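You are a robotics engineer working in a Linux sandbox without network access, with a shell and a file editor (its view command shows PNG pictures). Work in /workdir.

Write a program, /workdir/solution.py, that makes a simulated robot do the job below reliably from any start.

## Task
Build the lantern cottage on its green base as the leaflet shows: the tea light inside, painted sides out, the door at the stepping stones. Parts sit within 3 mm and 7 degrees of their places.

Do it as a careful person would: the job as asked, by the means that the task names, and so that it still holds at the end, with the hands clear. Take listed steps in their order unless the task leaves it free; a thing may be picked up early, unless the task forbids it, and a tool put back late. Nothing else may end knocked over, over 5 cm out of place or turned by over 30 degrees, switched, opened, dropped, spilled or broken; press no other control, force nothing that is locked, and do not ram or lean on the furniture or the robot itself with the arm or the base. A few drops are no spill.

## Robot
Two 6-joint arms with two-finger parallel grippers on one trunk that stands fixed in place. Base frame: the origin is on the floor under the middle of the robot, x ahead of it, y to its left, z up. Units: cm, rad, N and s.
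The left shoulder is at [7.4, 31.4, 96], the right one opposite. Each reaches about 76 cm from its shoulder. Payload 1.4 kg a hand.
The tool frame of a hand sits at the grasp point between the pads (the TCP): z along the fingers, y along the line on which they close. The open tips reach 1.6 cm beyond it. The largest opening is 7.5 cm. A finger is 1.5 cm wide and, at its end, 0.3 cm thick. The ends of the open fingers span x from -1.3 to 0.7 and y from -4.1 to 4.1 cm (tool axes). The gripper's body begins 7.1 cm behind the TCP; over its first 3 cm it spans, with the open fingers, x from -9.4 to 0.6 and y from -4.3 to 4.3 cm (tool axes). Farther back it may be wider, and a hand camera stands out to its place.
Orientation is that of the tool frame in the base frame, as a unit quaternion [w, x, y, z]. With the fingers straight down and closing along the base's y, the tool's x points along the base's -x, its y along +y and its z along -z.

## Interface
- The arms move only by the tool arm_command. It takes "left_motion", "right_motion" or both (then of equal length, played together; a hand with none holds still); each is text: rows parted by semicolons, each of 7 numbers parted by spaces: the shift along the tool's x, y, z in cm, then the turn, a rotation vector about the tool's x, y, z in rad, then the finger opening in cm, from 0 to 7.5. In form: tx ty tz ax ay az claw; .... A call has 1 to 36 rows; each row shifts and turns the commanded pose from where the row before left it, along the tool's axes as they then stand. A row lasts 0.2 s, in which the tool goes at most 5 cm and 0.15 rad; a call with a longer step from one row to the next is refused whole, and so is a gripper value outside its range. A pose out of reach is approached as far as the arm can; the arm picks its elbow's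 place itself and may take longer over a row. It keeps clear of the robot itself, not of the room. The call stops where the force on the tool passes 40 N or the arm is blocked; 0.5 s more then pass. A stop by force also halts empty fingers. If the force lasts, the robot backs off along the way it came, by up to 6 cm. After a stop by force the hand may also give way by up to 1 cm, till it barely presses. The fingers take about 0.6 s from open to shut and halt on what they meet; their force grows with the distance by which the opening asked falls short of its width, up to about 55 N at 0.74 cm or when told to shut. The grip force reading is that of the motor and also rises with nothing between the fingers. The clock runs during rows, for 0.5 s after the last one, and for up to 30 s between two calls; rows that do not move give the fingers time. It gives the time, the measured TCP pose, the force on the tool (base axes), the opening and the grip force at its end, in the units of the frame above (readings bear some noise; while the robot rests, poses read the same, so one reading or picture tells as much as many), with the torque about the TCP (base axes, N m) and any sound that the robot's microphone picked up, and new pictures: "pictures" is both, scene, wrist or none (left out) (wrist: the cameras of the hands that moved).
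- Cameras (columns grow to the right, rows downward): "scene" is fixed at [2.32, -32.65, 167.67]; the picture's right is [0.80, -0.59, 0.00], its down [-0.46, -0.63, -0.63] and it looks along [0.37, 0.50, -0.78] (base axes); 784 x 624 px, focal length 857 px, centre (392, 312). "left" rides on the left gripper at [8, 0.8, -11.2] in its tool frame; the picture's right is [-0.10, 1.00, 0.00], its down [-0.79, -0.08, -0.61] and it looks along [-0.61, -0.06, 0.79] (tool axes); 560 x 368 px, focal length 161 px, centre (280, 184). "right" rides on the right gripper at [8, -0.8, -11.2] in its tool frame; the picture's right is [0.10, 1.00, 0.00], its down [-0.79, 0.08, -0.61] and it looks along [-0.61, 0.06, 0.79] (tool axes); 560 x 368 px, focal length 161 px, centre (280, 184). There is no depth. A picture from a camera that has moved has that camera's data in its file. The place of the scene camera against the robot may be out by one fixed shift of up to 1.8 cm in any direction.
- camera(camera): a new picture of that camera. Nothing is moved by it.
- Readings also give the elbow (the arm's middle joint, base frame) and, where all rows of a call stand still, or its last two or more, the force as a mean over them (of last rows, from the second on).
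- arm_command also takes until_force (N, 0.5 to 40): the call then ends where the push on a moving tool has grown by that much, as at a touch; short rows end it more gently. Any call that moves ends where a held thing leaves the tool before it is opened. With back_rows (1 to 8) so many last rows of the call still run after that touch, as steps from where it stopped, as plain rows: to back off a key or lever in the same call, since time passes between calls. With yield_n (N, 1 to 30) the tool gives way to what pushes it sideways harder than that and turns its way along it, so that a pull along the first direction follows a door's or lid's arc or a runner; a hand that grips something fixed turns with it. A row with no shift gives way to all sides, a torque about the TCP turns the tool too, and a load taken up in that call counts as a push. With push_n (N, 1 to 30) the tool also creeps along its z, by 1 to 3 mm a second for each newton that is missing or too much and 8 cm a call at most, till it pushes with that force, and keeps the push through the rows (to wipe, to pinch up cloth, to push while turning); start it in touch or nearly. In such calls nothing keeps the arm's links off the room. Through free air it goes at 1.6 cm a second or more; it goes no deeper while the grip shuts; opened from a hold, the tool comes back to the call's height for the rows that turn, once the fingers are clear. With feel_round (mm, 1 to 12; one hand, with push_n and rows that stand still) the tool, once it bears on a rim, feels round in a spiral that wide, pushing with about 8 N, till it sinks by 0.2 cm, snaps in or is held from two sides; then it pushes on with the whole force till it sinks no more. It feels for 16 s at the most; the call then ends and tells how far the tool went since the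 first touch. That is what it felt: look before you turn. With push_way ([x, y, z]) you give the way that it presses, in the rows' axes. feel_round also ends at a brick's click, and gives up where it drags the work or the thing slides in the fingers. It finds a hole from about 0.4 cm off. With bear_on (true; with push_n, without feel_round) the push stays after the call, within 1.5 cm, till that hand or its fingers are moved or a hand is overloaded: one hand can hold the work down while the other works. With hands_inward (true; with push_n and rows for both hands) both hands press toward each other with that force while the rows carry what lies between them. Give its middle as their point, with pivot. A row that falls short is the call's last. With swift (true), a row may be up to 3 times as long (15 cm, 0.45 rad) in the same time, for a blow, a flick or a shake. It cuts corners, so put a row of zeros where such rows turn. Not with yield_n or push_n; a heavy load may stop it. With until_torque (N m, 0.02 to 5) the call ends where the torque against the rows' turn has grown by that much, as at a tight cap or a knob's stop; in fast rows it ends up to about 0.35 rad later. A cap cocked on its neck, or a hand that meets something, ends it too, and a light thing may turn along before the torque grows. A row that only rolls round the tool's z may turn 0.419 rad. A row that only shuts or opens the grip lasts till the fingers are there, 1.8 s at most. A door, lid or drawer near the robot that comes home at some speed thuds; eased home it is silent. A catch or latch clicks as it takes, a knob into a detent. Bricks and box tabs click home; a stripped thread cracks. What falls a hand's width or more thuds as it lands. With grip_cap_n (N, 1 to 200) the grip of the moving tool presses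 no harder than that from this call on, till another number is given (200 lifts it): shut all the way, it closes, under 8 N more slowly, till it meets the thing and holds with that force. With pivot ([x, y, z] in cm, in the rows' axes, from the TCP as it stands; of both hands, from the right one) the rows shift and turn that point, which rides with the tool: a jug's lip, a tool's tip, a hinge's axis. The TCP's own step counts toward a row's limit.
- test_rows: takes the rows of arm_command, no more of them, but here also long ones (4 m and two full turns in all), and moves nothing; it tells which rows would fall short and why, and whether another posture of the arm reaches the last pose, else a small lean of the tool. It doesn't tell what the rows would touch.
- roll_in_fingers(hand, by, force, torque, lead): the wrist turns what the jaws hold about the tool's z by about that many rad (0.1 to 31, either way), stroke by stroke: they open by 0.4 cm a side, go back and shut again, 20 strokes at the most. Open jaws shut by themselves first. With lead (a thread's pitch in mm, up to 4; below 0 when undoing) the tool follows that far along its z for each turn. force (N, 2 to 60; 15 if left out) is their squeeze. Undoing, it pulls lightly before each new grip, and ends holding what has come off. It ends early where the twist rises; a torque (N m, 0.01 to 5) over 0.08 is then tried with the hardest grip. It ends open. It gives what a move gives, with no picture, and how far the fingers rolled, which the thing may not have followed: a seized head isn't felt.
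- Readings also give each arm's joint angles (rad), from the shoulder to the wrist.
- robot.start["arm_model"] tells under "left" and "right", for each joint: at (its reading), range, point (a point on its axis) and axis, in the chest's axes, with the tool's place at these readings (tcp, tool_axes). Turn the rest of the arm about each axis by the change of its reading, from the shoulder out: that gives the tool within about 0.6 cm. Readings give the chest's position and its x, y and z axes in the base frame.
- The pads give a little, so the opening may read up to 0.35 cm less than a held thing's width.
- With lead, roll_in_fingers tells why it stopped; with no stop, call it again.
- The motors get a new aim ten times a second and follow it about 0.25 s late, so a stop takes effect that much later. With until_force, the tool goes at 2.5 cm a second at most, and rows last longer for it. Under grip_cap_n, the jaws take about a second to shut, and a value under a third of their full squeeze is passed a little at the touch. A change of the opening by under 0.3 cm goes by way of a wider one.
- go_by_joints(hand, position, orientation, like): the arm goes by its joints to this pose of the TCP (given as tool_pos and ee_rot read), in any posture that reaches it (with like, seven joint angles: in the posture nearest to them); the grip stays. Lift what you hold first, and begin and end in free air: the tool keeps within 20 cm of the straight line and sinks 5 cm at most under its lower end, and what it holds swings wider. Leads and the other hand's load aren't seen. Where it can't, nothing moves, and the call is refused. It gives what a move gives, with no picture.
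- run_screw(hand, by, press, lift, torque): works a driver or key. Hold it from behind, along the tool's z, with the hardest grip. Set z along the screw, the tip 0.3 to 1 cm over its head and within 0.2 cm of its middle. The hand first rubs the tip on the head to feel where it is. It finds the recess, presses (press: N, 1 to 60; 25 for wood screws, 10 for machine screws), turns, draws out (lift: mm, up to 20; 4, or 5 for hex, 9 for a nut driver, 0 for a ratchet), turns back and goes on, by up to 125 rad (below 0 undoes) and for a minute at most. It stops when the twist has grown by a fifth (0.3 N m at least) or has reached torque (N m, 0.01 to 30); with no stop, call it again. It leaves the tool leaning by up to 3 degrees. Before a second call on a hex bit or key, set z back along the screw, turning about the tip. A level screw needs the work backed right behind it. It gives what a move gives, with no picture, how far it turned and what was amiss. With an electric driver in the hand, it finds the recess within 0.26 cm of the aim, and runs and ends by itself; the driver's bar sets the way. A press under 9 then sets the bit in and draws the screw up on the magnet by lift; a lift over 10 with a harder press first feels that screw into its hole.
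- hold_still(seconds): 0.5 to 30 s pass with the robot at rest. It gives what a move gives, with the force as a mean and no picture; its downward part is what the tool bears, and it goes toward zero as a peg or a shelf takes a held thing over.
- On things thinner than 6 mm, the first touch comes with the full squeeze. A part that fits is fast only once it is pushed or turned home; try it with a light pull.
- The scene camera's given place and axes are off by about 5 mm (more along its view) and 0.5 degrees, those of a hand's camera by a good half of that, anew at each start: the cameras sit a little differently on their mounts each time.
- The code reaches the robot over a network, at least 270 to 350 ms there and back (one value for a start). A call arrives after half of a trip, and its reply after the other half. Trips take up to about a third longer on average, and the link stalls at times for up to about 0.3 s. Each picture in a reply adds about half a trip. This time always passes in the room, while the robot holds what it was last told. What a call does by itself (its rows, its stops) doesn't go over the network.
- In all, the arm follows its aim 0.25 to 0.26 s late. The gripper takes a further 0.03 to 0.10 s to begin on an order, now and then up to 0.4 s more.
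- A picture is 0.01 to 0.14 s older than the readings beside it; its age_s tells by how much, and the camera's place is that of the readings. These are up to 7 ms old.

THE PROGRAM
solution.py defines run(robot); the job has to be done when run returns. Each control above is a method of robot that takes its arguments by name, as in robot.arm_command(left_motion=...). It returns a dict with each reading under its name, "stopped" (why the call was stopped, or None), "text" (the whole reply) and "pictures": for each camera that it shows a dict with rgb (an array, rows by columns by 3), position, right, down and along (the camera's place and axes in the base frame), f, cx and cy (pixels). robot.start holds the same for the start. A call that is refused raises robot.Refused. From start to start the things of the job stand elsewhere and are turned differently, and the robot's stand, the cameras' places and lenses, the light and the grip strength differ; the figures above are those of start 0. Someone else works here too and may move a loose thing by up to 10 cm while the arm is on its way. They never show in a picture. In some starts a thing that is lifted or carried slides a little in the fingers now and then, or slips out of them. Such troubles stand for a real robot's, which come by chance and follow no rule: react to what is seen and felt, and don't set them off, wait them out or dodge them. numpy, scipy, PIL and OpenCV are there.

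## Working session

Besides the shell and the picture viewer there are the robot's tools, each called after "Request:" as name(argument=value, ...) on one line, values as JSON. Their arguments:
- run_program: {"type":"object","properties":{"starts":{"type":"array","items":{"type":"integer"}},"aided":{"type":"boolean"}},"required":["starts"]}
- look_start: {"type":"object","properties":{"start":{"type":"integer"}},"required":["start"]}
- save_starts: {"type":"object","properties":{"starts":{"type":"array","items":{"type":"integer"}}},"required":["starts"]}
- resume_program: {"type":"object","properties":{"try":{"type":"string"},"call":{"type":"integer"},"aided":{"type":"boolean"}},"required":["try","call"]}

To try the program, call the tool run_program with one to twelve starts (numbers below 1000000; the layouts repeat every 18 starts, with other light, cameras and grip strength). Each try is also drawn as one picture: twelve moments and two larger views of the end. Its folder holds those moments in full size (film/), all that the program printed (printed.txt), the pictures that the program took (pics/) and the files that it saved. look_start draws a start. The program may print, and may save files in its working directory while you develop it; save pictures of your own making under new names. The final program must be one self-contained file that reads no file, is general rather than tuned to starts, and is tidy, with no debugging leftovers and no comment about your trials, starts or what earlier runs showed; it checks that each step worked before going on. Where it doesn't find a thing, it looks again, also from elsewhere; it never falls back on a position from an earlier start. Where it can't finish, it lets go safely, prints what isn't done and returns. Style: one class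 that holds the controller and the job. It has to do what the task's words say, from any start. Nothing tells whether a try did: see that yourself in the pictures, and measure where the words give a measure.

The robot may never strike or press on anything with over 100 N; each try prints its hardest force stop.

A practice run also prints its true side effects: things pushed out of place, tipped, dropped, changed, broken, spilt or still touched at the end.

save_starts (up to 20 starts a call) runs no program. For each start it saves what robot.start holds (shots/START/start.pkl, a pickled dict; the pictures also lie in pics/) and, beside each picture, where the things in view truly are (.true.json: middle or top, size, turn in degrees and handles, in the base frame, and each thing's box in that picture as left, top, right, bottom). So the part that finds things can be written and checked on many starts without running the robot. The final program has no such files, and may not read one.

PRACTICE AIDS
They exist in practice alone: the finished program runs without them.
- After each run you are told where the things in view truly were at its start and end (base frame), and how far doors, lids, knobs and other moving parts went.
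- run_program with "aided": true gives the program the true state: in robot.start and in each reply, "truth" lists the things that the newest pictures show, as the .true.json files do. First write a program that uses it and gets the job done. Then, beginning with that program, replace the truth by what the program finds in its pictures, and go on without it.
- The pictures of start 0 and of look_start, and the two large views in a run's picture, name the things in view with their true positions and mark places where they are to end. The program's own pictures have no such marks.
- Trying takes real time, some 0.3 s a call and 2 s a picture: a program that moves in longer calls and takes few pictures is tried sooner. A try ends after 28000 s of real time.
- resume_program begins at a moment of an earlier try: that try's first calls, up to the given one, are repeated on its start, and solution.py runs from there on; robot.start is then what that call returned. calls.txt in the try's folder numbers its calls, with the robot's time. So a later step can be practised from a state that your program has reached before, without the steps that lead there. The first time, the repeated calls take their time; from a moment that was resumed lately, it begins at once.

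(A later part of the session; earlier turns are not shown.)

```bash
cd /workdir && cat src/b_vision.py
```

```text
# ---------------------------------------------------------------- frames and views

def frame(name, pose, parent=None, shape=None, **more):
    """Something with an uncertain pose, which may ride on a parent and may have a solid model."""
    return Record(name=name, pose=pose, prior=pose, cov=None, parent=parent, shape=shape, lost=False, **more)


def expect(item, pose, cov):
    """Sets where a frame is thought to be, and how surely, in its parent's axes."""
    axes = np.kron(np.eye(2), pose[:3, :3])
    item.pose = item.prior = pose
    item.cov = axes.T @ cov @ axes


def lineage(item):
    """A frame and all that it rides on."""
    return [item] + (lineage(item.parent) if item.parent else [])


def where(item):
    """A frame's pose in the robot's base frame."""
    return where(item.parent) @ item.pose if item.parent else item.pose


def rides_on(item, carrier):
    return any(link is carrier for link in lineage(item))


def missing(item):
    return any(link.lost for link in lineage(item))


def view_of(picture, camera, **more):
    return Record(camera=camera, image=picture["rgb"].astype(np.float32), likeness=None, focal=picture["f"],
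                  centre=np.array([picture["cx"], picture["cy"]]) - 0.5,
                  limits=np.array(picture["rgb"].shape[1::-1]), **more)


def altered(record, **changes):
    """A copy of a record with some changes."""
    return Record(**{**vars(record), **changes})


def project(view, points):
    return points[..., :2] / np.maximum(points[..., 2:], 1e-3) * view.focal + view.centre


def shows(view, item):
    """Whether the middle of a thing lies within the picture."""
    pixel = project(view, carry(inverse(where(view.camera)) @ where(item), item.shape.middle[None]))
    return ((0 < pixel) & (pixel < view.limits)).all()


def rays(view, pixels):
    ways = np.c_[(pixels - view.centre) / view.focal, np.ones(len(pixels))]
    return ways / size(ways)[:, None]


def sample(image, pixels):
    """The image's colours at places between its pixels."""
    grid = pixels.astype(np.float32).reshape(len(pixels), -1, 2)
    found = cv2.remap(image, grid[..., 0], grid[..., 1], cv2.INTER_LINEAR, borderMode=cv2.BORDER_REPLICATE)
    return found.reshape(pixels.shape[:-1] + image.shape[2:])


def toward(origin, ways, middle, radius):
    """Which rays pass through a ball."""
    gap = middle - origin
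    outside = gap @ gap - radius**2
    return np.nonzero(ways @ gap > np.sqrt(outside))[0] if outside > 0 else np.arange(len(ways))


def passage(solid, origin, ways, grow=0.0):
    """Where rays enter and leave a convex solid, and by which faces."""
    slope = ways @ solid.normals.T
    slope[np.abs(slope) < 1e-9] = 1e-9
    depth = (solid.levels + grow - solid.normals @ origin) / slope
    enter, leave = np.where(slope < 0, depth, -1e9), np.where(slope > 0, depth, 1e9)
    return enter.max(1), leave.min(1), enter.argmax(1), leave.argmin(1)


def on_table(view, pixels):
    """Where the rays through these pixels meet the table's plane."""
    camera = where(view.camera)
    ways = rays(view, pixels) @ camera[:3, :3].T
    return camera[:2, 3] + ways[:, :2] * (TABLE - camera[2, 3]) / np.minimum(ways[:, 2:], -0.01)


def inside(corners, points):
    """How far points lie inside the rectangle between these corners."""
    return np.minimum(points - corners.min(0), corners.max(0) - points).min(-1)


def cast(view, pixels):
    """What the models show at these pixels: depth, normal, paint and the body's number."""
    camera = where(view.camera)
    ways = rays(view, pixels)
    fall = -ways @ camera[2, :3]
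    depth = np.where(fall > 0.05, (camera[2, 3] - TABLE) / np.maximum(fall, 0.05), 1e4)
    normal = np.tile([0.0, 0.0, 1.0], (len(ways), 1))
    paint = np.where(inside(view.table, on_table(view, pixels)) > 0, PAINT["table"], PAINT["any"])
    owner = np.full(len(ways), -1)
    for number, body in enumerate(view.bodies):
        pose = where(body)
        local = inverse(pose) @ camera
        origin, local_ways = local[:3, 3], ways @ local[:3, :3].T
        near = toward(origin, local_ways, body.shape.middle, body.shape.radius)
        for solid in body.shape.solids if len(near) else ():
            hit = near[toward(origin, local_ways[near], solid.middle, solid.radius)]
            if not len(hit):
                continue
            enter, leave, face, _ = passage(solid, origin, local_ways[hit])
            normals, paints = solid.normals[face], solid.paints[face]
            for cut in solid.cuts:
                start, end, _, inner = passage(cut, origin, local_ways[hit], 1e-3)
                hollow = (start <= enter) & (enter < end)
                enter = np.where(hollow, end, enter)
                normals[hollow], paints[hollow] = -cut.normals[inner[hollow]], cut.paints[inner[hollow]]
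            first = (0 < enter) & (enter < leave) & (enter < depth[hit])
            hit = hit[first]
            depth[hit], paint[hit], owner[hit] = enter[first], paints[first], number
            normal[hit] = normals[first] @ pose[:3, :3].T
    return depth, normal, paint, owner


def keep(marks, which):
    return Record(**{name: values[which] for name, values in vars(marks).items()})


def edge_marks(view, names, gap):
    """Points on the visible edges of the named bodies, with the paints on their two sides."""
    to_camera = inverse(where(view.camera))
    rows = []
    for number, body in enumerate(view.bodies):
        if body.name not in names:
            continue
        shape, pose = body.shape, to_camera @ where(body)
        front = np.einsum("ekj,ej->ek", shape.flanks, inverse(pose)[:3, 3] - shape.edges[:, 0]) > 0
        ends = carry(pose, shape.edges)
        run = np.diff(project(view, ends), axis=1)[:, 0]
        length = size(run)
        shown = (~shape.smooth | (front[:, 0] != front[:, 1])) & (ends[..., 2].min(1) > 1) & (length > 0.7)
        count = np.where(shown, np.clip(np.round(length / gap), 1, 60), 0).astype(int)
        edge = np.repeat(np.arange(len(count)), count)
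        part = (np.arange(len(edge)) - np.repeat(np.cumsum(count) - count, count) + 0.5) / count[edge]
        point = shape.edges[edge, 0] + part[:, None] * (shape.edges[edge, 1] - shape.edges[edge, 0])
        seen = carry(pose, point)
        rows.append({"body": np.full(len(edge), number), "edge": edge + 1000 * number, "point": point,
                     "pixel": project(view, seen), "depth": size(seen),
                     "across": run[edge, ::-1] * (-1, 1) / length[edge, None],
                     "weight": np.minimum(length[edge] / count[edge] / gap, 1)})
    if not rows:
        return None
    marks = Record(**{name: np.concatenate([row[name] for row in rows]) for name in rows[0]})
    marks = keep(marks, ((marks.pixel > 3) & (marks.pixel < view.limits - 4)).all(1))
    marks = keep(marks, cast(view, marks.pixel)[0] > marks.depth - 0.04)
    beside = marks.pixel[:, None] + np.array([-2, -0.5, 0.5, 2])[:, None] * marks.across[:, None]
    depth, normal, paint, owner = (found.reshape((-1, 4) + found.shape[1:])
                                   for found in cast(view, beside.reshape(-1, 2)))
    change = (paint[:, 1:] != paint[:, :-1]) | ((normal[:, 1:] * normal[:, :-1]).sum(-1) < 0.8)
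    own = (owner == marks.body[:, None]) & (np.abs(depth / marks.depth[:, None] - 1) < 0.005 + 6 / view.focal)
    robot = np.array([body.name.startswith(tuple(SIDE)) for body in view.bodies] + [False])
    marks.paint = paint
    marks.weight *= np.where(change[:, 0] | change[:, 2], 0.25, 1)
    marks.sure = np.where((paint == PAINT["any"]).any(1), 0.25, 1)
    marks = keep(marks, change[:, 1] & own[:, 1:3].any(1) & (robot[marks.body] | ~robot[owner].any(1)))
    return marks if len(marks.body) else None


def tone(colour):
    """Log colour as red and blue against green, and brightness."""
    level = np.log(np.maximum(colour, 0) + 8.0)
    return np.stack([level[..., 0] - level[..., 1], level[..., 2] - level[..., 1], level.mean(-1)], -1)


TONES = tone(np.array(list(COLOURS.values()), float))


def mismatch(found, paint):
    """How unlike a paint a tone is; gloss may wash its colour out."""
    hue, wanted = found[..., :2], TONES[paint][..., :2]
    strength = np.clip((hue * wanted).sum(-1) / ((wanted**2).sum(-1) + 1e-4), 0.55, 1.35)
    miss = ((hue - strength[..., None] * wanted)**2).sum(-1) / 0.11**2
    miss = miss + ((found[..., 2] - TONES[paint][..., 2]) / 0.6)**2
    return np.where(paint == PAINT["any"], 3.0, miss)


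def match_edges(view, marks, reach):
    """Gives each mark its three likeliest edges in the picture, within reach pixels."""
    places = np.arange(-reach - 2, reach + 2.01, 0.5)
    line = marks.pixel[:, None] + places[:, None] * marks.across[:, None]
    along = marks.across[:, None, ::-1] * (1, -1)
    colour = sum(sample(view.image, line + side * along) for side in (-0.9, 0, 0.9)) / 3
    slope = size(2 * (colour[:, 5:-3] - colour[:, 3:-5]) + colour[:, 6:-2] - colour[:, 2:-6]) / 4
    before, after = tone((colour[:, :-8] + colour[:, 1:-7]) / 2), tone((colour[:, 8:] + colour[:, 7:-1]) / 2)
    paint = marks.paint[:, :, None]
    quality = slope**2 / (slope**2 + 25)
    for found, near, far in ((before, 1, 0), (after, 2, 3)):
        quality *= 0.1 + np.exp(-np.minimum(mismatch(found, paint[:, near]), mismatch(found, paint[:, far])) / 4)
    jump, wanted = after - before, TONES[paint[:, 2]] - TONES[paint[:, 1]]
    contrast = (jump**2 * (0.6, 0.6, 3)).sum(-1)
    expected = (wanted**2 * (1, 1, 0.15)).sum(-1) + 0.02
    agreement = np.clip(2.5 * (jump * wanted * (1, 1, 0.15)).sum(-1) / expected, 0.02, 1)
    quality *= contrast / (contrast + 0.06) * (agreement + (1 - agreement) * 0.02 / expected)
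    quality[:, [0, -1]] = 0
    quality[:, 1:-1] *= (slope[:, 1:-1] > slope[:, :-2]) & (slope[:, 1:-1] >= slope[:, 2:])
    best = np.clip(np.argsort(-quality, 1)[:, :3], 1, slope.shape[1] - 2)
    left, top, right = (np.take_along_axis(slope, best + k, 1) for k in (-1, 0, 1))
    vertex = (left - right) / np.minimum(4 * (left - 2 * top + right), -1e-6)
    marks.found = places[4 + best] + np.clip(vertex, -0.25, 0.25)
    marks.quality = np.take_along_axis(quality, best, 1)
    return marks


def edge_errors(view, marks, columns, blur):
    """The marks' distances from their edges, their weights, and how the frames would change them."""
    camera = where(view.camera)
    poses = np.array([where(body) for body in view.bodies])[marks.body]
    points = carry(poses, marks.point[:, None])[:, 0]
    seen = carry(inverse(camera), points)
    gaps = ((project(view, seen) - marks.pixel) * marks.across).sum(1)[:, None] - marks.found
    belief = marks.quality * np.exp(-0.5 * (gaps / blur)**2)
    total = belief.sum(1)
    marks.hit = marks.weight * total / (total + 0.04)
    pull = np.c_[marks.across, -(marks.across * seen[:, :2]).sum(1) / seen[:, 2]] * view.focal / seen[:, 2:]
    pull = pull @ camera[:3, :3].T
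    slopes = np.zeros((len(points), 6 * len(columns)))
    movers = [(item, marks.body == number, 1)
              for number in np.unique(marks.body) for item in lineage(view.bodies[number])]
    for item, rows, sign in movers + [(item, slice(None), -1) for item in lineage(view.camera)]:
        if id(item) in columns:
            pose = where(item)
            local = pull[rows] @ pose[:3, :3]
            slopes[rows, columns[id(item)]] += sign * np.c_[local, np.cross(carry(inverse(pose), points[rows]), local)]
    return (belief * gaps).sum(1) / (total + 1e-12), marks.hit, slopes


def evidence(view, marks, rows, weights):
    """The weighted products of the marks' rows, allowing for each edge to be a little off as a whole."""
    firsts = np.flatnonzero(np.diff(marks.edge, prepend=-1))
    weighted = rows * weights[:, None]
    shared = np.add.reduceat(weighted, firsts)
    doubt = 0.3**2 + (0.02 * view.focal / marks.depth[firsts])**2
    return weighted.T @ rows - shared.T / (np.add.reduceat(weights, firsts) + 1 / doubt) @ shared


# Stages of a fit: how far to search for edges, and the blurs with which they are weighed, in pixels.
FINE = ((4, (2, 1.2, 0.8)), (2.5, (0.7, 0.6)))
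NEAR = ((10, (5, 3.5, 2.5)),) + FINE
WIDE = ((25, (15, 10, 7, 5)), (18, (7, 5))) + NEAR


def fit(views, free, bodies, stages):
    """Moves the free frames so that the bodies' edges lie on those in the pictures.

    Returns for each body's name the length of edge in view, the share of it that was found, and
    the votes of its edges, in which short and long ones count nearly alike.
    """
    names = [body.name for body in bodies]
    columns = {id(item): slice(6 * i, 6 * i + 6) for i, item in enumerate(free)}
    priors = np.array([item.prior for item in free])
    stiffness = block_diag(*[np.linalg.inv(item.cov) for item in free])
    for reach, blurs in stages:
        marked = [(view, edge_marks(view, names, 2.5 if reach < 5 else 4)) for view in views]
        marked = [(view, match_edges(view, marks, reach)) for view, marks in marked if marks]
        for blur in np.repeat(blurs, 2):
            normal = stiffness.copy()
            pull = stiffness @ between(priors, np.array([item.pose for item in free])).ravel()
            for view, marks in marked:
                errors, weights, slopes = edge_errors(view, marks, columns, blur)
                terms = evidence(view, marks, np.c_[slopes, errors], weights / max(blur, 0.9)**2)
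                normal += terms[:-1, :-1]
                pull += terms[:-1, -1]
            for item, change in zip(free, step(-np.linalg.solve(normal, pull).reshape(-1, 6))):
                item.pose = item.pose @ change
    sums = {name: np.zeros(3) for name in names}
    for view, marks in marked:
        firsts = np.flatnonzero(np.diff(marks.edge, prepend=-1))
        length, hit = (np.add.reduceat(values * marks.sure, firsts) for values in (marks.weight, marks.hit))
        for number, *values in zip(marks.body[firsts], length, hit, (hit - 0.4 * length) / (length + 3)):
            sums[view.bodies[number].name] += values
    return {name: Record(length=length, share=hit / (length + 1e-9), votes=votes)
            for name, (length, hit, votes) in sums.items()}


# ---------------------------------------------------------------- searching by colour

def lattice(xs, ys):
    return np.stack(np.meshgrid(xs, ys), -1).reshape(-1, 2)


def likeness(view):
    """How well each pixel suits each paint; one on the table must also be like those around it."""
    if view.likeness is None:
        tones = tone(cv2.GaussianBlur(view.image, (0, 0), 0.6))
        view.likeness = np.dstack([np.exp(-mismatch(tones, paint) / 4) for paint in PAINT.values()]).astype(np.float32)
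        table = view.likeness[..., PAINT["table"]]
        around = cv2.GaussianBlur(np.dstack([tones, np.ones_like(table)]) * (table[..., None]**3 + 1e-6), (0, 0), 12)
        table *= np.exp(-(((tones - around[..., :3] / around[..., 3:]) / (0.09, 0.13, 0.4))**2).sum(-1))
    return view.likeness


def colour_gain(view, part, former):
    """By how many pixels the picture's colours suit a held part better than with its grip at a former pose."""
    grip, to_camera = part.parent, inverse(where(view.camera))
    poses = np.array([former, grip.pose])
    corners = project(view, carry(to_camera @ where(grip.parent) @ poses @ part.pose, part.shape.points))
    low, high = np.clip([corners.min((0, 1)), corners.max((0, 1))], 0, view.limits - 1).astype(int)
    pixels, paints = lattice(*(range(a, b + 1, 2) for a, b in zip(low, high))), []
    for pose in poses:
        grip.pose = pose
        paints.append(cast(view, pixels)[2])
    before, after = likeness(view)[pixels[:, 1], pixels[:, 0], paints]
    return 4 * (after - before)[(np.array(paints) != PAINT["any"]).all(0)].sum()


def table_top(view, spot):
    """Points of the table's plane as far as the picture has the colour that the table has around a spot."""
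    points = on_table(view, lattice(*map(range, view.limits))).reshape(*view.image.shape[:2], 2)
    tones, near = tone(cv2.GaussianBlur(view.image, (0, 0), 1.5)), size(points - spot) < 22
    own = np.median(tones[near & (likeness(view)[..., PAINT["table"]] > 0.4)], 0)
    alike = (np.abs(tones - own) < (0.06, 0.08, 0.6)).all(-1) & (size(points - where(view.camera)[:2, 3]) < 75)
    count, patches = cv2.connectedComponents(cv2.erode(alike.astype(np.uint8), np.ones((5, 5))))
    return points[(patches > 0) & (np.bincount(patches[near], minlength=count)[patches] > 300)]


def scorer(view, members):
    """A function that tells how much better the picture is explained with painted points at given places.

    It also takes points around those, which the other bodies should explain.
    """
    rest = altered(view, bodies=[body for body in view.bodies if not any(body is member for member in members)])
    width, height = view.limits
    grid = lattice(np.arange(0.5, width, 2), np.arange(0.5, height, 2))
    depth, _, paint, _ = cast(rest, grid)
    depth[inside(view.table, on_table(view, grid)) < 0] = -np.inf
    depth, paint = (found.reshape(height // 2, -1).repeat(2, 0).repeat(2, 1) for found in (depth, paint))
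    likes = likeness(view)
    plain = np.maximum(np.take_along_axis(likes, paint[..., None], -1), likes[..., [PAINT["table"]]])
    gains = np.concatenate([likes - plain, plain - 1], -1)
    to_camera = inverse(where(view.camera))

    def gain(points, paints):
        seen = carry(to_camera, points)
        pixels = project(view, seen) + 0.5
        within = np.clip(pixels, 0, view.limits - 1)
        u, v = np.moveaxis(within.astype(int), -1, 0)
        return gains[v, u, paints] * ((pixels == within).all(-1) & (size(seen) < depth[v, u] + 1))

    def score(moves, points, paints, around):
        unexplained = -gain(moves[:, None] + around, -1).sum(-1) / max(len(around), 1)
        return gain(moves[:, None] + points, paints).sum(-1) * (1 - unexplained)
    return score


def silhouette(view, members, middle, radius):
    """Points on the members as the camera sees them, their paints, and points just around them."""
    pose = shift(*where(view.camera)[:3, 3])
    reach = size(middle - pose[:3, 3])
    pose[:3, :3] = Rotation.align_vectors(middle - pose[:3, 3], (0, 0, 1))[0].as_matrix()
    lens = altered(view, camera=frame("lens", pose), bodies=members, focal=14 * reach / radius, centre=15.5)
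    pixels = lattice(range(32), range(32))
    depth, _, paint, owner = cast(lens, pixels)
    own = owner >= 0
    near = cv2.dilate(own.astype(np.uint8).reshape(32, 32), np.ones((5, 5))).ravel() > 0
    points = carry(pose, rays(lens, pixels) * np.where(own, depth, np.minimum(depth, reach))[:, None])
    return points[own], paint[own], points[(near | ~own.any()) & ~own]


def search(views, item, attitudes, places):
    """The likeliest poses of a thing with its riders, among rows of attitudes and places on the table."""
    members = [body for body in views[0].bodies if rides_on(body, item)]
    scores = [scorer(view, members) for view in views]
    item.pose = np.eye(4)
    cloud = np.concatenate([carry(where(member), member.shape.outline) for member in members])
    middle = (cloud.min(0) + cloud.max(0)) / 2
    radius = size(cloud - middle).max()
    attitudes = attitudes.copy()
    attitudes[..., :2, 3] -= carry(attitudes, middle[None])[..., 0, :2]
    spots, promise = np.pad(places, ((0, 0), (0, 1))), np.zeros(len(places))
    around = np.array([(x, y, TABLE) for x, y in ring(1.2 * radius + 1)])
    for member, score in product(members, scores):
        shape = member.shape
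        core = carry(attitudes.reshape(-1, 4, 4) @ where(member), 0.75 * shape.outline + 0.25 * shape.middle)
        core = np.random.default_rng(0).choice(core.reshape(-1, 3), 32)
        promise += np.maximum(score(spots, core, shape.solids[0].paints[-2], around),
                              0.6 * score(spots, core, PAINT["white"], around))
    moves = np.pad(lattice(range(-4, 5), range(-4, 5)), ((0, 0), (0, 1))) * max(radius / 11, 0.3)
    large, found = radius > 4, []
    for _ in range(3 if large else 12):
        spot = spots[promise.argmax()]
        promise[size(spots - spot) < 0.5 * radius + 1.5] = -np.inf
        for row in attitudes:
            totals = []
            for attitude in row:
                item.pose = shift(*spot) @ attitude
                centre = carry(item.pose, middle[None])[0]
                totals.append(sum(score(moves, *silhouette(view, members, centre, radius))
                                  for view, score in zip(views, scores)))
            best = np.max(totals, 1)
            neighbours = np.maximum(np.roll(best, 1), np.roll(best, -1))
            peaks = [i for i in np.argsort(-best) if not large or best[i] >= neighbours[i]]
            found += [(best[i], shift(*(spot + moves[totals[i].argmax()])) @ row[i]) for i in peaks[:3]]
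    return [pose for _, pose in sorted(found, key=lambda entry: -entry[0])[:5 if large else 9]]
```

```bash
cd /workdir && sed -n 1,480p src/c_job.py
```

```text
# ---------------------------------------------------------------- how a hand differs from its reading

def error_kernel(hand, first, second):
    """Covariance between the hand's errors at two stacks of read poses."""
    def causes(poses):
        """What shifts of the base and the tool, and turns of the joints and the tool, do to the hand."""
        _, pitch, swing, _ = links(hand, solve(hand, poses)[0])
        effect = np.zeros((len(poses), 6, 12))
        effect[:, :3, :3], effect[:, :3, 3:6] = 0.4 * np.eye(3), 0.2 * poses[:, :3, :3]
        effect[:, 3:, 6] = 2 * DEG * UP
        effect[:, 3:, 7], effect[:, 3:, 8] = 3 * DEG * pitch[:, :3, 1], 3 * DEG * swing[:, :3, 0]
        effect[:, 3:, 9:] = poses[:, :3, :3] * np.array([1, 1, 3]) * DEG
        return effect.reshape(-1, 12)

    apart = (size(first[:, None, :3, 3] - second[:, :3, 3]) / 20)**2
    apart += (3 - np.einsum("aij,bij->ab", first[:, :3, :3], second[:, :3, :3])) / 1.2**2
    return (causes(first) @ causes(second).T + np.kron(np.exp(-apart / 2), spread(0.25, 0.25, 0.25, 0.7, 0.7, 0.7))
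            + np.kron(np.exp(-apart * 15), spread(0.06, 0.06, 0.06, 0.2, 0.2, 0.2)))


def paced(poses, stride, angle):
    """The poses with straight steps between them."""
    steps = [poses[0]]
    for start, end in zip(poses, poses[1:]):
        way = offset(start, end)
        count = int(max(size(way[:3]) / stride, size(way[3:]) / angle)) + 1
        steps += [nudge(start, way * (i + 1) / count) for i in range(count)]
    return np.array(steps)


def ease(count):
    """Shares of a way, one for each row, that start and end gently."""
    share = np.arange(1, count + 1) / count
    return share - np.sin(2 * np.pi * share) / (4 * np.pi)


# ---------------------------------------------------------------- the parts and their ways into the house

def attitudes(shape, tips, yaws):
    """Poses in which a thing may rest on the table: a row of yaws for each tip about its x and y."""
    tipped = np.array([turn("x", x * DEG) @ turn("y", y * DEG) for x, y in tips])
    tipped[:, :2, 3] = -carry(tipped, shape.middle[None])[:, 0, :2]
    tipped[:, 2, 3] = TABLE - carry(tipped, shape.points)[..., 2].min(1)
    return turn("z", np.array(yaws) * DEG) @ tipped[:, None]


def resting(item):
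    """The nearest pose in which a thing rests on the table."""
    tipped, pose = attitudes(item.shape, item.kind.tips, [0])[:, 0], item.pose
    rest = tipped[(tipped[:, 2, :3] @ pose[2, :3]).argmax()]
    spin = Rotation.align_vectors(UP, pose[:3, :3] @ rest[2, :3])[0]
    return nudge(pose, np.r_[0, 0, rest[2, 3] - pose[2, 3], spin.as_rotvec()])


def toppled(item):
    return where(item)[2, 2] < 0.8


def grasp_list(spots, yaws, tilts, reaches=0.0):
    """Tool poses that put spots of a part between the pads, each some reach beyond the TCP.

    It costs to hold the part steeply, off centre or by the very tips.
    """
    spots = np.c_[spots, np.broadcast_to(reaches, len(spots))]
    x, y, z, reach, yaw, tilt = np.array([(*spot, yaw, tilt) for spot, yaw, tilt in product(spots, yaws, tilts)]).T
    return Record(poses=pointing(x, y, z, yaw * DEG, tilt * DEG) @ shift(z=-reach),
                  costs=((tilt - 15) / 35)**2 + (np.hypot(x, y) / 1.5)**2 + (reach - reach.min())**2)


def gives(leans=(0,), twists=(0,), axis="x", height=0.0):
    """Small turns that a part can make where it stands as the fingers shut, with their costs."""
    lean, twist = np.array(list(product(leans, twists)), float).T
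    return Record(poses=about((0, 0, height), turn(axis, lean * DEG) @ turn("z", twist * DEG)),
                  costs=(lean / 6.5)**2 + (twist / 13)**2)


def spare_hold(width, opening, approach, poses):
    return Record(width=width, opening=opening, approach=approach, gives=gives(),
                  grasps=Record(poses=np.array(poses), costs=np.ones(len(poses))))


def span(width, places, tilts):
    """A hold by the fingertips on two edges of a lying panel; where it is slanted, the panel can be stood up.

    A place is the middle between the fingertips in the panel's x and z, and the angle at which they point.
    """
    tools = [pointing((abs(tilt) - 14) / 60, 0, 0, np.pi * (tilt < 0), tilt * DEG) @ shift(z=-1.45) for tilt in tilts]
    poses = [shift(x, 0, z) @ turn("y", -angle * DEG) @ turn("x", face * np.pi / 2) @ tool
             for (x, z, angle), face, tool in product(places, SIGNS, tools)]
    return spare_hold(width, min(width + 1.8, OPEN), 2.0, poses)


def pinch(height, reach):
    """A hold on a panel's two faces that points at its middle from any side."""
    return spare_hold(1.2, 4.5, 0.8, grasp_list([(0, 0, height)], (0, 180), range(0, 360, 20), reach).poses)


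def way_in(seat, rows, corner=(0, 0), tips=(0, 0, 0), kept=0.0):
    """The poses by which a part is led to a seat, tipped so that one corner of its foot goes first.

    A row holds the corner's offsets along x and y, away from the part's middle, and its height.
    The part hovers at the first row and is checked at the next two. The others sink the corner and
    press it against the sides that guide it. There the part is righted, but for a share of its
    lean that is kept.
    """
    out, press, low = np.sign(corner), np.array(rows[-1][:2]), rows[-1][2]

    def pose(x, y, z, shares=(1, 1, 1)):
        tilt, lean, twist = np.multiply(tips, shares) * (out[0], -out[1], out.prod()) * DEG
        tipped = turn("z", twist) @ turn("y", tilt) @ turn("x", lean)
        return shift(z=z) @ seat @ shift(*out * (x, y)) @ about((*corner, 0), tipped)

    hover, stage, start, *catch = (pose(*row) for row in rows)
    righting = [pose(*0.9 * press, low - 0.05, (0, 1, 1)), pose(*0.6 * press, low - 0.25, (0, kept, 0))]
    return Record(seat=seat, hover=hover, stage=stage, start=start, catch=np.array(catch), righting=np.array(righting),
                  end=pose(*0.1 * press, -0.3, (0, kept, 0)), corner=np.array([[*corner, 0.0]]),
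                  sides=out * np.sign(press), cost=(2.5 * kept)**2)


def way_onto_peg(yaw, x, y):
    """A way for the chimney; it had better press the roof toward the door, where that has less play."""
    way = way_in(shift(0, 3.59, 7.79) @ turn("z", yaw * DEG), CHIMNEY_ROWS, (0.66 * x, 0.66 * y), (9, 9, 0))
    return altered(way, cost=8.0 * (way.seat[1, :2] @ way.sides > 0))


def origin(way):
    """The pose in whose axes a way is given: that of its carrier, or the robot's base."""
    return where(way.carrier) if way.carrier else np.eye(4)


GABLE_ROWS = [(-1.2, -1.2, 4), (-0.9, -0.9, 1.9), (-0.6, -0.6, 1.2), (-0.4, -0.4, 0.5), (0.55, 0.55, 0.35)]
WALL_ROWS = [(-1.6, -1.2, 4), (-1.2, -0.9, 1.9), (-0.7, -0.6, 1.2),
             (-0.6, -0.4, 0.5), (-0.45, 0.7, 0.45), (0.45, 0.7, 0.3)]
DOOR_ROWS = [(-0.7, 1.6, 4), (-0.7, 1.1, 2), (-0.6, 0.55, 1.4),
             (-0.5, -0.55, 1.1), (-0.4, -0.55, 0.4), (0.55, -0.45, 0.3)]
LIGHT_ROWS = [(-1.2, 0, 4), (-1.0, 0, 1.9), (-0.7, 0, 1.2), (-0.45, 0, 0.25), (0.5, 0, 0.1)]
CHIMNEY_ROWS = [(0.7, 0.7, 4), (0.6, 0.6, 2.2), (0.4, 0.4, 1.5), (0.25, 0.25, 0.7), (-0.3, -0.3, 0.5),
                (-0.25, -0.25, 0.2)]
ROOF_ROWS = [(0, 0, 4), (0, 0, 2), (0, 0, 1.1), (0, 0, 0.3)]
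TABLE_ROWS = [(0, 0, 4), (0, 0, 1.5), (0, 0, 0.6), (0, 0, 0.3)]

SIGNS = (-1, 1)
KEPT = (0, 0.4, 0.56)  # a gable might not fall back upright from the last of these leans
TILTS = range(-40, 71, 10)
SQUARE = range(0, 360, 90)
ALL_ROUND = range(0, 360, 15)

# What is known of a kind of thing:
#   yaws, tips      the attitudes in which it rests on the table
#   props           further tips, in which it may lean on other things after a fall
#   twins           the yaws in which it looks nearly the same
#   leans           how far it may tip over in a slot
#   width, opening  its width between the pads, and how far they open for it
#   approach        from how far back the fingers slide onto it
#   spares          other such holds, for when it has fallen
#   carrier, depth  what its seat is on, and how deep the seat is
#   cover           the later part that shuts it in
THING = Record(yaws=ALL_ROUND, tips=[(0, 0)], props=[], twins=[0], leans=[],
               approach=0.8, spares=[], carrier=None, cover=None)
PANEL = altered(THING, width=1.2, carrier="base", depth=0.8, cover="roof", twins=[0, 180],
                leans=[-20, -10, 10, 20], tips=[(0, 0), (90, 0), (-90, 0), (0, 90), (0, -90)],
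                props=list(product((-60, -30, 30, 60), range(0, 360, 45))))
GABLE = altered(PANEL, opening=5, gives=gives((0, -5, 5, -10, 10)),
                grasps=grasp_list([(0, 0, 8.3), (0, 0, 7.2), (-1.5, 0, 6.9), (1.5, 0, 6.9)], (0, 180), TILTS),
                tips=PANEL.tips + [(0, 135), (0, -135)], spares=[pinch(4.4, 2.0)])
WALL = altered(PANEL, opening=4.5, gives=gives((0, -5, 5, -10, 10, -14, 14)),
               grasps=grasp_list([(x, 0, 4.9) for x in (-1.2, 0, 1.2)], (0, 180), TILTS),
               tips=PANEL.tips + [(0, 180)],
               spares=[pinch(3.04, 1.0), span(6.08, product((-2.5, 0, 2.5), [3.04], (0, 180)), (-28, 5, 30, 42))])
WALL_KINDS = [altered(WALL, ways=[way_in(shift(3.8 * x, 0, FLOOR) @ turn("z", x * np.pi / 2), WALL_ROWS,
                                         (3.75 * x, 0.6 * y), (-0.7, 10, 0), kept)
                                  for y, kept in product(SIGNS, KEPT)])
              for x in SIGNS]
KINDS = {
    "base": THING,
    "stand": THING,
    "leaflet": altered(THING, yaws=range(-120, -59, 6)),
    "tea light": altered(
        THING, width=3.8, opening=7, carrier="base", depth=0.8, cover="window gable", gives=gives(),
        yaws=range(0, 360, 60), tips=[(0, 0), (90, 0)], twins=range(0, 360, 2),
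        grasps=grasp_list([(0, 0, 1.5), (0, 0, 1.7)], range(0, 360, 20), range(0, 61, 10), 1.0),
        ways=[way_in(shift(z=FLOOR) @ turn("z", yaw * DEG), LIGHT_ROWS, (1.9, 0), (10, 0, 0))
              for yaw in range(0, 360, 30)]),
    "window gable": altered(
        GABLE, ways=[way_in(shift(0, 4.39, FLOOR) @ turn("z", np.pi), GABLE_ROWS,
                            (4.4 * x, 0.6 * y), (3.5, 10, 1.5), kept)
                     for x, y, kept in product(SIGNS, SIGNS, KEPT[:2])],
        spares=GABLE.spares + [span(3.2, product((-2.8, 2.8), [3.96], (-90, 90)), (10, 30, 42)),
                               span(2.76, product([0], [1.38], (0, 180)), (10, 30, 42))]),
    "door gable": altered(
        GABLE, ways=[way_in(shift(0, -4.39, FLOOR), DOOR_ROWS, (4.4 * x, -0.6), (3.5, 10, 0), kept)
                     for x, kept in product(SIGNS, KEPT[:2])]),
    "wall": WALL_KINDS[0],
    "roof": altered(
        THING, width=1.34, opening=4.5, carrier="base", depth=0.62, tips=[(0, 0), (90, 0), (-90, 0)],
        twins=[0, 180], gives=gives((0, -9, 9, -18, 18), (0, -15, 15, -25, 25), "y", 7),
        grasps=grasp_list([(0, y, 7.95) for y in (-1.5, 0, 1.5)], (90, 270), TILTS),
        ways=[altered(way_in(shift(0, y, 5.75), ROOF_ROWS), cost=2 * abs(y)) for y in (0.04, 0.2, -0.13)]),
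    "chimney": altered(
        THING, width=2.33, opening=5, carrier="roof", depth=1.1, gives=gives(twists=(0, -10, 10, -20, 20, -30, 30)),
        yaws=range(0, 180, 36), tips=[(0, 0), (90, 0)], twins=SQUARE,
        grasps=grasp_list([(0, 0, 2.0), (0, 0, 2.4), (0, 0, 1.7)], SQUARE, [*range(-20, 51, 10), 53], (0, 0, 1.8)),
        ways=[way_onto_peg(*choice) for choice in product(SQUARE, SIGNS, SIGNS)]),
}
STEPS = [["tea light"], ["window gable"], ["first wall", "second wall"], ["door gable"], ["roof"], ["chimney"]]
ORDER = sum(STEPS, [])

# How far a thing may have strayed between two pictures.
ON_TABLE = spread(0.3, 0.3, 0.001, 0.002, 0.002, 2)
IN_PLACE = spread(0.1, 0.1, 0.02, 0.5, 0.5, 0.5)
LEANING = spread(0.1, 0.1, 0.05, 2, 2, 0.5)
LET_GO = spread(0.3, 0.3, 0.3, 3, 3, 3)
IN_FINGERS = spread(0.04, 0.03, 0.04, 0.3, 0.4, 0.3)
JUST_TAKEN = spread(0.12, 0.03, 0.15, 0.3, 0.7, 0.3)
SLID = spread(0.13, 0.03, 0.13, 0.3, 4, 0.3)
PUSHED = spread(0.5, 0.03, 0.5, 0.3, 8, 0.3)
FALLEN = spread(2, 2, 2, 15, 15, 15)
IN_PADS = np.array([1, 0, 1, 0, 1, 0])  # the ways in which a thing can move between the pads

PARK = {hand: pointing(26, 36 * side, 98, 0.2 * side) for hand, side in SIDE.items()}
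LOOKOUTS = [(hand, pointing(x, y * side, z, yaw * side, tilt))
            for pair in (((32, 22, 98, -0.2, 0.25), (48, 16, 100, -0.1, 0.5)),
                         ((42, 34, 96, 0, 0.35), (36, 2, 96, -0.5, 0.3)))
            for hand, side in SIDE.items() for x, y, z, yaw, tilt in pair]


def kit():
    """The things of the job, none of them found yet."""
    def thing(name, kind, parent=None, y=0.0):
        pose = shift(0, y, 0.7 if parent else TABLE)
        things[name] = frame(name, pose, parent, MODELS[kind], kind=KINDS[kind], hold=None, rest=None,
                             known=False, placed=False, propped=False, aside=False, failures=0, tried=[])
        things[name].lost = not parent
        expect(things[name], pose, IN_PLACE if parent else ON_TABLE)
        return things[name]

    things = {}
    thing("base", "base")
    thing("leaflet", "leaflet")
    for gable, wall in (("window gable", "first wall"), ("door gable", "second wall")):
        stand = thing(gable + "'s stand", "stand")
        thing(gable, gable, stand, 3.5)
        thing(wall, "wall", stand, -3.5)
    things["second wall"].kind = WALL_KINDS[1]
    for name in ("roof", "tea light", "chimney"):
        thing(name, name)
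    return things


def doubtful(item, seen):
    """Whether too little of a thing's edges was found; paper and what stands in the house show theirs poorly."""
    if item.placed or item.name == "leaflet":
        return seen.length > 60 and seen.share < 0.25
    return seen.length > 14 and seen.share < 0.42


class Setback(Exception):
    """A step did not work out."""


class CottageBuilder:
    """Moves the arms, keeps track of the things and builds the cottage."""

    def __init__(self, robot):
        self.robot = robot
        self.random = np.random.default_rng(0)
        self.things = kit()
        self.table = np.array([(18.0, -60.0), (88.0, 70.0)])  # two of its corners, generous until it is seen
        self.command = {hand: read_pose(robot.start, hand) for hand in SIDE}
        self.opening = dict.fromkeys(SIDE, OPEN)
        self.errors = {hand: [] for hand in SIDE}  # read poses, with the nudges to the poses that pictures showed
        self.sag = dict.fromkeys(SIDE, np.zeros(6))  # what has to be added to an aim for the hand to get there
        self.bare_sag = dict(self.sag)  # the same without a load
        self.margin = dict.fromkeys(SIDE, 0.0)  # more room for an arm that has touched something
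        self.leaning = False
        self.future = {}  # parts as they will stand later, while a plan looks ahead
        self.tools, self.mounts, self.cameras, self.grips, self.aims = {}, {}, {}, {}, {}
        self.reply = robot.start
        for hand, reading in self.command.items():
            self.grips[hand] = frame(hand + " grip", np.eye(4))
            self.mounts[hand] = inverse(reading) @ camera_pose(robot.start["pictures"][hand])
            self.cameras[hand] = frame(hand + " camera", self.mounts[hand])
            expect(self.cameras[hand], self.mounts[hand], spread(0.3, 0.3, 0.3, 0.3, 0.3, 0.3))
        self.take(robot.start)

    # ------------------------------------------------------------ where the hands truly are

    def expected_error(self, hand, readings):
        """The nudges from read poses to the true ones, and the covariance of the first."""
        own = error_kernel(hand, readings[:1], readings[:1])
        if not self.errors[hand]:
            return np.zeros((len(readings), 6)), own
        known, errors = map(np.array, zip(*self.errors[hand][-40:]))
        age = np.arange(len(known))[::-1]
        noise = np.kron(np.diag(np.minimum(1 + 3 * age**2, 40)), spread(0.015, 0.015, 0.015, 0.05, 0.05, 0.05))
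        cross = error_kernel(hand, known, readings)
        gain = np.linalg.solve(error_kernel(hand, known, known) + noise, np.c_[errors.ravel(), cross[:, :6]])
        return (gain[:, 0] @ cross).reshape(-1, 6), own - cross[:, :6].T @ gain[:, 1:]

    def readings_for(self, hand, poses, rounds=3):
        """What the hand will read when it truly is at these poses."""
        readings = poses
        for _ in range(rounds):
            readings = nudge(poses, -self.expected_error(hand, readings)[0])
        return readings

    def note(self, hand, reading):
        """Sets up a new frame for a hand from its read pose."""
        error, cov = self.expected_error(hand, reading[None])
        tool = frame(hand, reading, shape=hand_model(self.reply[hand + "_gripper_width"]), reading=reading)
        expect(tool, nudge(reading, error[0]), cov + spread(0.15, 0.15, 0.15, 0.5, 0.5, 0.5))
        self.tools[hand] = self.grips[hand].parent = tool
        self.cameras[hand] = altered(self.cameras[hand], parent=tool)

    def take(self, reply):
        self.reply = reply
        for hand in SIDE:
            self.note(hand, read_pose(reply, hand))

    def load(self, hand):
        """The part that a hand holds, if any."""
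        return next((item for item in self.things.values() if item.parent is self.grips[hand]), None)

    def grasp_on(self, part):
        """The tool's pose on the part that it holds."""
        return inverse(part.parent.pose @ part.pose)

    # ------------------------------------------------------------ room to move

    def room(self, hand, poses, opening, load=None, without=None):
        """The least gap between the arm, with its load, and everything else."""
        balls = hand_balls(opening)
        if load:
            balls = np.r_[balls, np.pad(carry(inverse(self.grasp_on(load)), load.shape.outline), ((0, 0), (0, 1)))]
        middles, radii = arm_balls(hand, solve(hand, poses)[0])
        points = np.concatenate([carry(poses, balls[:, :3]), middles], -2)
        radii = np.r_[balls[:, 3], radii + self.margin[hand]]
        x, y, z = np.moveaxis(points, -1, 0)
        gap = np.minimum(z - TABLE, self.table[:, 1].max() - y)
        for item in {**self.things, **self.future}.values():
            if item.known and item is not without and not rides_on(item, self.tools[hand]):
                gap = np.minimum(gap, distance(item.shape, where(item), points, 8))
        from_trunk = np.maximum(x - 16, z - 104) - radii
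        return np.minimum(gap - radii, 5 * from_trunk).min(-1)

    def route(self, hand, goal):
        """Joint angles of the corners of a short and roomy way to a pose."""
        ends = np.array([self.tools[hand].pose, goal])
        opening, load = self.opening[hand], self.load(hand)
        tightest = self.room(hand, ends, opening, load).min()
        least = min(0.6 * tightest, tightest - 0.2, 1.2)
        joints = solve(hand, ends)[0]
        share = np.clip(self.random.uniform(-0.6, 1.6, (700, 1)), 0, 1)
        drift = self.random.normal(0, 1, (700, 6)) * (5, 5, 4, 0.1, 0.1, 0.15) + (-4, 0, 5, 0, 0, 0)
        drift *= self.random.uniform(0.2, 1.8, (700, 1))
        vias = nudge(links(hand, joints[0] + share * (joints[1] - joints[0]))[3], drift)
        vias = vias[solve(hand, self.readings_for(hand, vias, 1))[1] > 2]
        vias = vias[self.room(hand, vias, opening, load) > 2][:80]
        joints = np.r_[joints, solve(hand, vias)[0]]
        lengths = size((joints[:, None] - joints) * (45, 35, 35, 22, 18, 10))
        costs, tested = lengths + 3, set()
        while True:
            total, before = dijkstra(costs, indices=1, return_predecessors=True)
            if not total[0] < 1e5:
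                raise Setback(f"no free way for the {hand} hand")
            way = [0]
            while way[-1] != 1:
                way.append(before[way[-1]])
            fresh = {(min(leg), max(leg)) for leg in zip(way, way[1:])} - tested
            if not fresh:
                return joints[way]
            tested |= fresh
            for a, b in fresh:
                poses = links(hand, np.linspace(joints[a], joints[b], int(lengths[a, b]) + 3))[3]
                room = self.room(hand, poses, opening, load)
                costs[a, b] += (np.maximum(3.5 - room, 0)**3).sum() + 1e5 * (room.min() < least)
                costs[b, a] = costs[a, b]

    def standoff(self, hand, pose, opening):
        """A pose nearby with the fingers clear of the part, from which they can slide straight onto it."""
        back, up = lattice(np.arange(0, 7.1, 1), np.arange(0, 6.1, 1.5)).T
        shares = np.array([1, 0.7, 0.45, 0.2])[:, None]
        poses = shift(z=shares * up) @ pose @ shift(z=-shares * back)
        room = self.room(hand, poses, opening)
        slack = solve(hand, self.readings_for(hand, poses[0], 1))[1]
        costs = 5 * np.maximum(2.6 - room[0], 0)**2 + 10 * np.maximum(1 - room.min(0), 0)**2
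        costs += np.maximum(3 - slack, 0)**2 + 50 * (slack < 0.5) + 0.1 * back + 0.15 * up
        return poses[0, costs.argmin()]

    # ------------------------------------------------------------ moving

    def play(self, hand, commands):
        """Sends commanded poses as rows, and checks that they ran and that the load is still held."""
        for first in range(0, len(commands), 36):
            rows, pose = [], self.command[hand]
            for command in commands[first:first + 36]:
                row = between(pose, command)
                row = np.r_[row[:3].round(2), row[3:].round(4)]
                rows.append(" ".join(f"{value:.4f}" for value in (*row, self.opening[hand])))
                pose = pose @ step(row)
            self.take(self.robot.arm_command(**{hand + "_motion": "; ".join(rows)}))
            text, load = self.reply["text"], self.load(hand)
            short = self.reply["stopped"] or "out of reach" in text
            self.command[hand] = nudge(self.tools[hand].reading, self.sag[hand]) if short else pose
            if load and self.reply[hand + "_gripper_width"] < 0.6 * load.hold.width:
                self.unload(hand, load)
                load.lost = True
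                raise Setback(f"the {load.name} slipped out of the fingers")
            if "leant on" in text and not self.leaning:
                self.margin[hand] += 1
            self.leaning, was_leaning = "leant on" in text, self.leaning
            if short or (self.leaning and not was_leaning):
                raise Setback(f"the {hand} arm didn't get through")

    def unload(self, hand, part):
        """Takes a part to be out of the hand, at the place that it last left or came to."""
        part.parent, pose = part.rest
        part.aside, part.propped, self.sag[hand] = False, False, self.bare_sag[hand]
        expect(part, pose, IN_PLACE if part.parent else ON_TABLE)

    def drive(self, hand, readings, free=True):
        """Goes from the first read pose through the others, making up for the arm's sag and friction.

        What the hand misses the last one by in free air tells more about its sag.
        """
        joints = solve(hand, nudge(readings, self.sag[hand]))[0]
        leads = JOINT_FRICTION * np.clip(np.diff(joints, axis=0) / (0.02 * DEG), -1, 1)
        self.aims[hand] = readings[-1]
        self.play(hand, paced([self.command[hand], *links(hand, joints[1:] + leads)[3]], 4.5, 0.14)[1:])
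        if free:
            miss, most = offset(self.tools[hand].reading, readings[-1]), np.repeat([0.5, DEG], 3)
            self.sag[hand] = self.sag[hand] + 0.6 * np.clip(miss, -most, most)

    def travel(self, hand, goal, opening=None):
        """Goes to a pose by a free way, with the other hand parked."""
        if goal is not PARK[hand]:
            self.park(OTHER[hand])
        if opening is not None:
            self.opening[hand] = opening
        corners = self.route(hand, goal)
        readings = [self.tools[hand].reading]
        for a, b in zip(corners, corners[1:]):
            steps = links(hand, np.linspace(a, b, 21))[3]
            steps = between(steps[:-1], steps[1:])
            count = int(20 * max(size(steps[:, :3]).max() / 2.6, size(steps[:, 3:]).max() / 0.085)) + 2
            readings += list(self.readings_for(hand, links(hand, a + ease(count)[:, None] * (b - a))[3]))
        self.drive(hand, np.array(readings))

    def park(self, hand):
        if size(self.tools[hand].pose[:3, 3] - PARK[hand][:3, 3]) > 6:
            self.travel(hand, PARK[hand])

    def glide(self, hand, goal, pace=0.7):
        """Goes straight to a pose through free air."""
        self.drive(hand, paced([self.tools[hand].reading, *self.readings_for(hand, goal[None])], pace, 0.08 * pace))

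    def press(self, hand, goals):
        """Aims slowly through poses from the last aim, while what the hand holds may rub on things."""
        readings = self.readings_for(hand, np.reshape(goals, (-1, 4, 4)))
        self.drive(hand, paced([self.aims[hand], *readings], 0.22, 0.02), free=False)

    def aim(self, hand, goal, tolerance, crowded=True):
        """Brings the hand to a pose that is worked out anew from each picture; tells whether it got there."""
        for _ in range(4):
            self.glide(hand, goal(), 0.3 if crowded else 0.7)
            self.look(hand, crowded=crowded)
            miss = size(offset(self.tools[hand].pose, goal()) * (1, 1, 0.5, 4, 4, 4))
            if miss < tolerance or (crowded and miss > 1):
                break
        return miss < tolerance + 0.3

    def set_fingers(self, hand, opening):
        """Opens or shuts the fingers; returns the width that they come to."""
        self.opening[hand] = opening
        self.play(hand, [self.command[hand]])
        return self.reply[hand + "_gripper_width"]

    # ------------------------------------------------------------ looking
```

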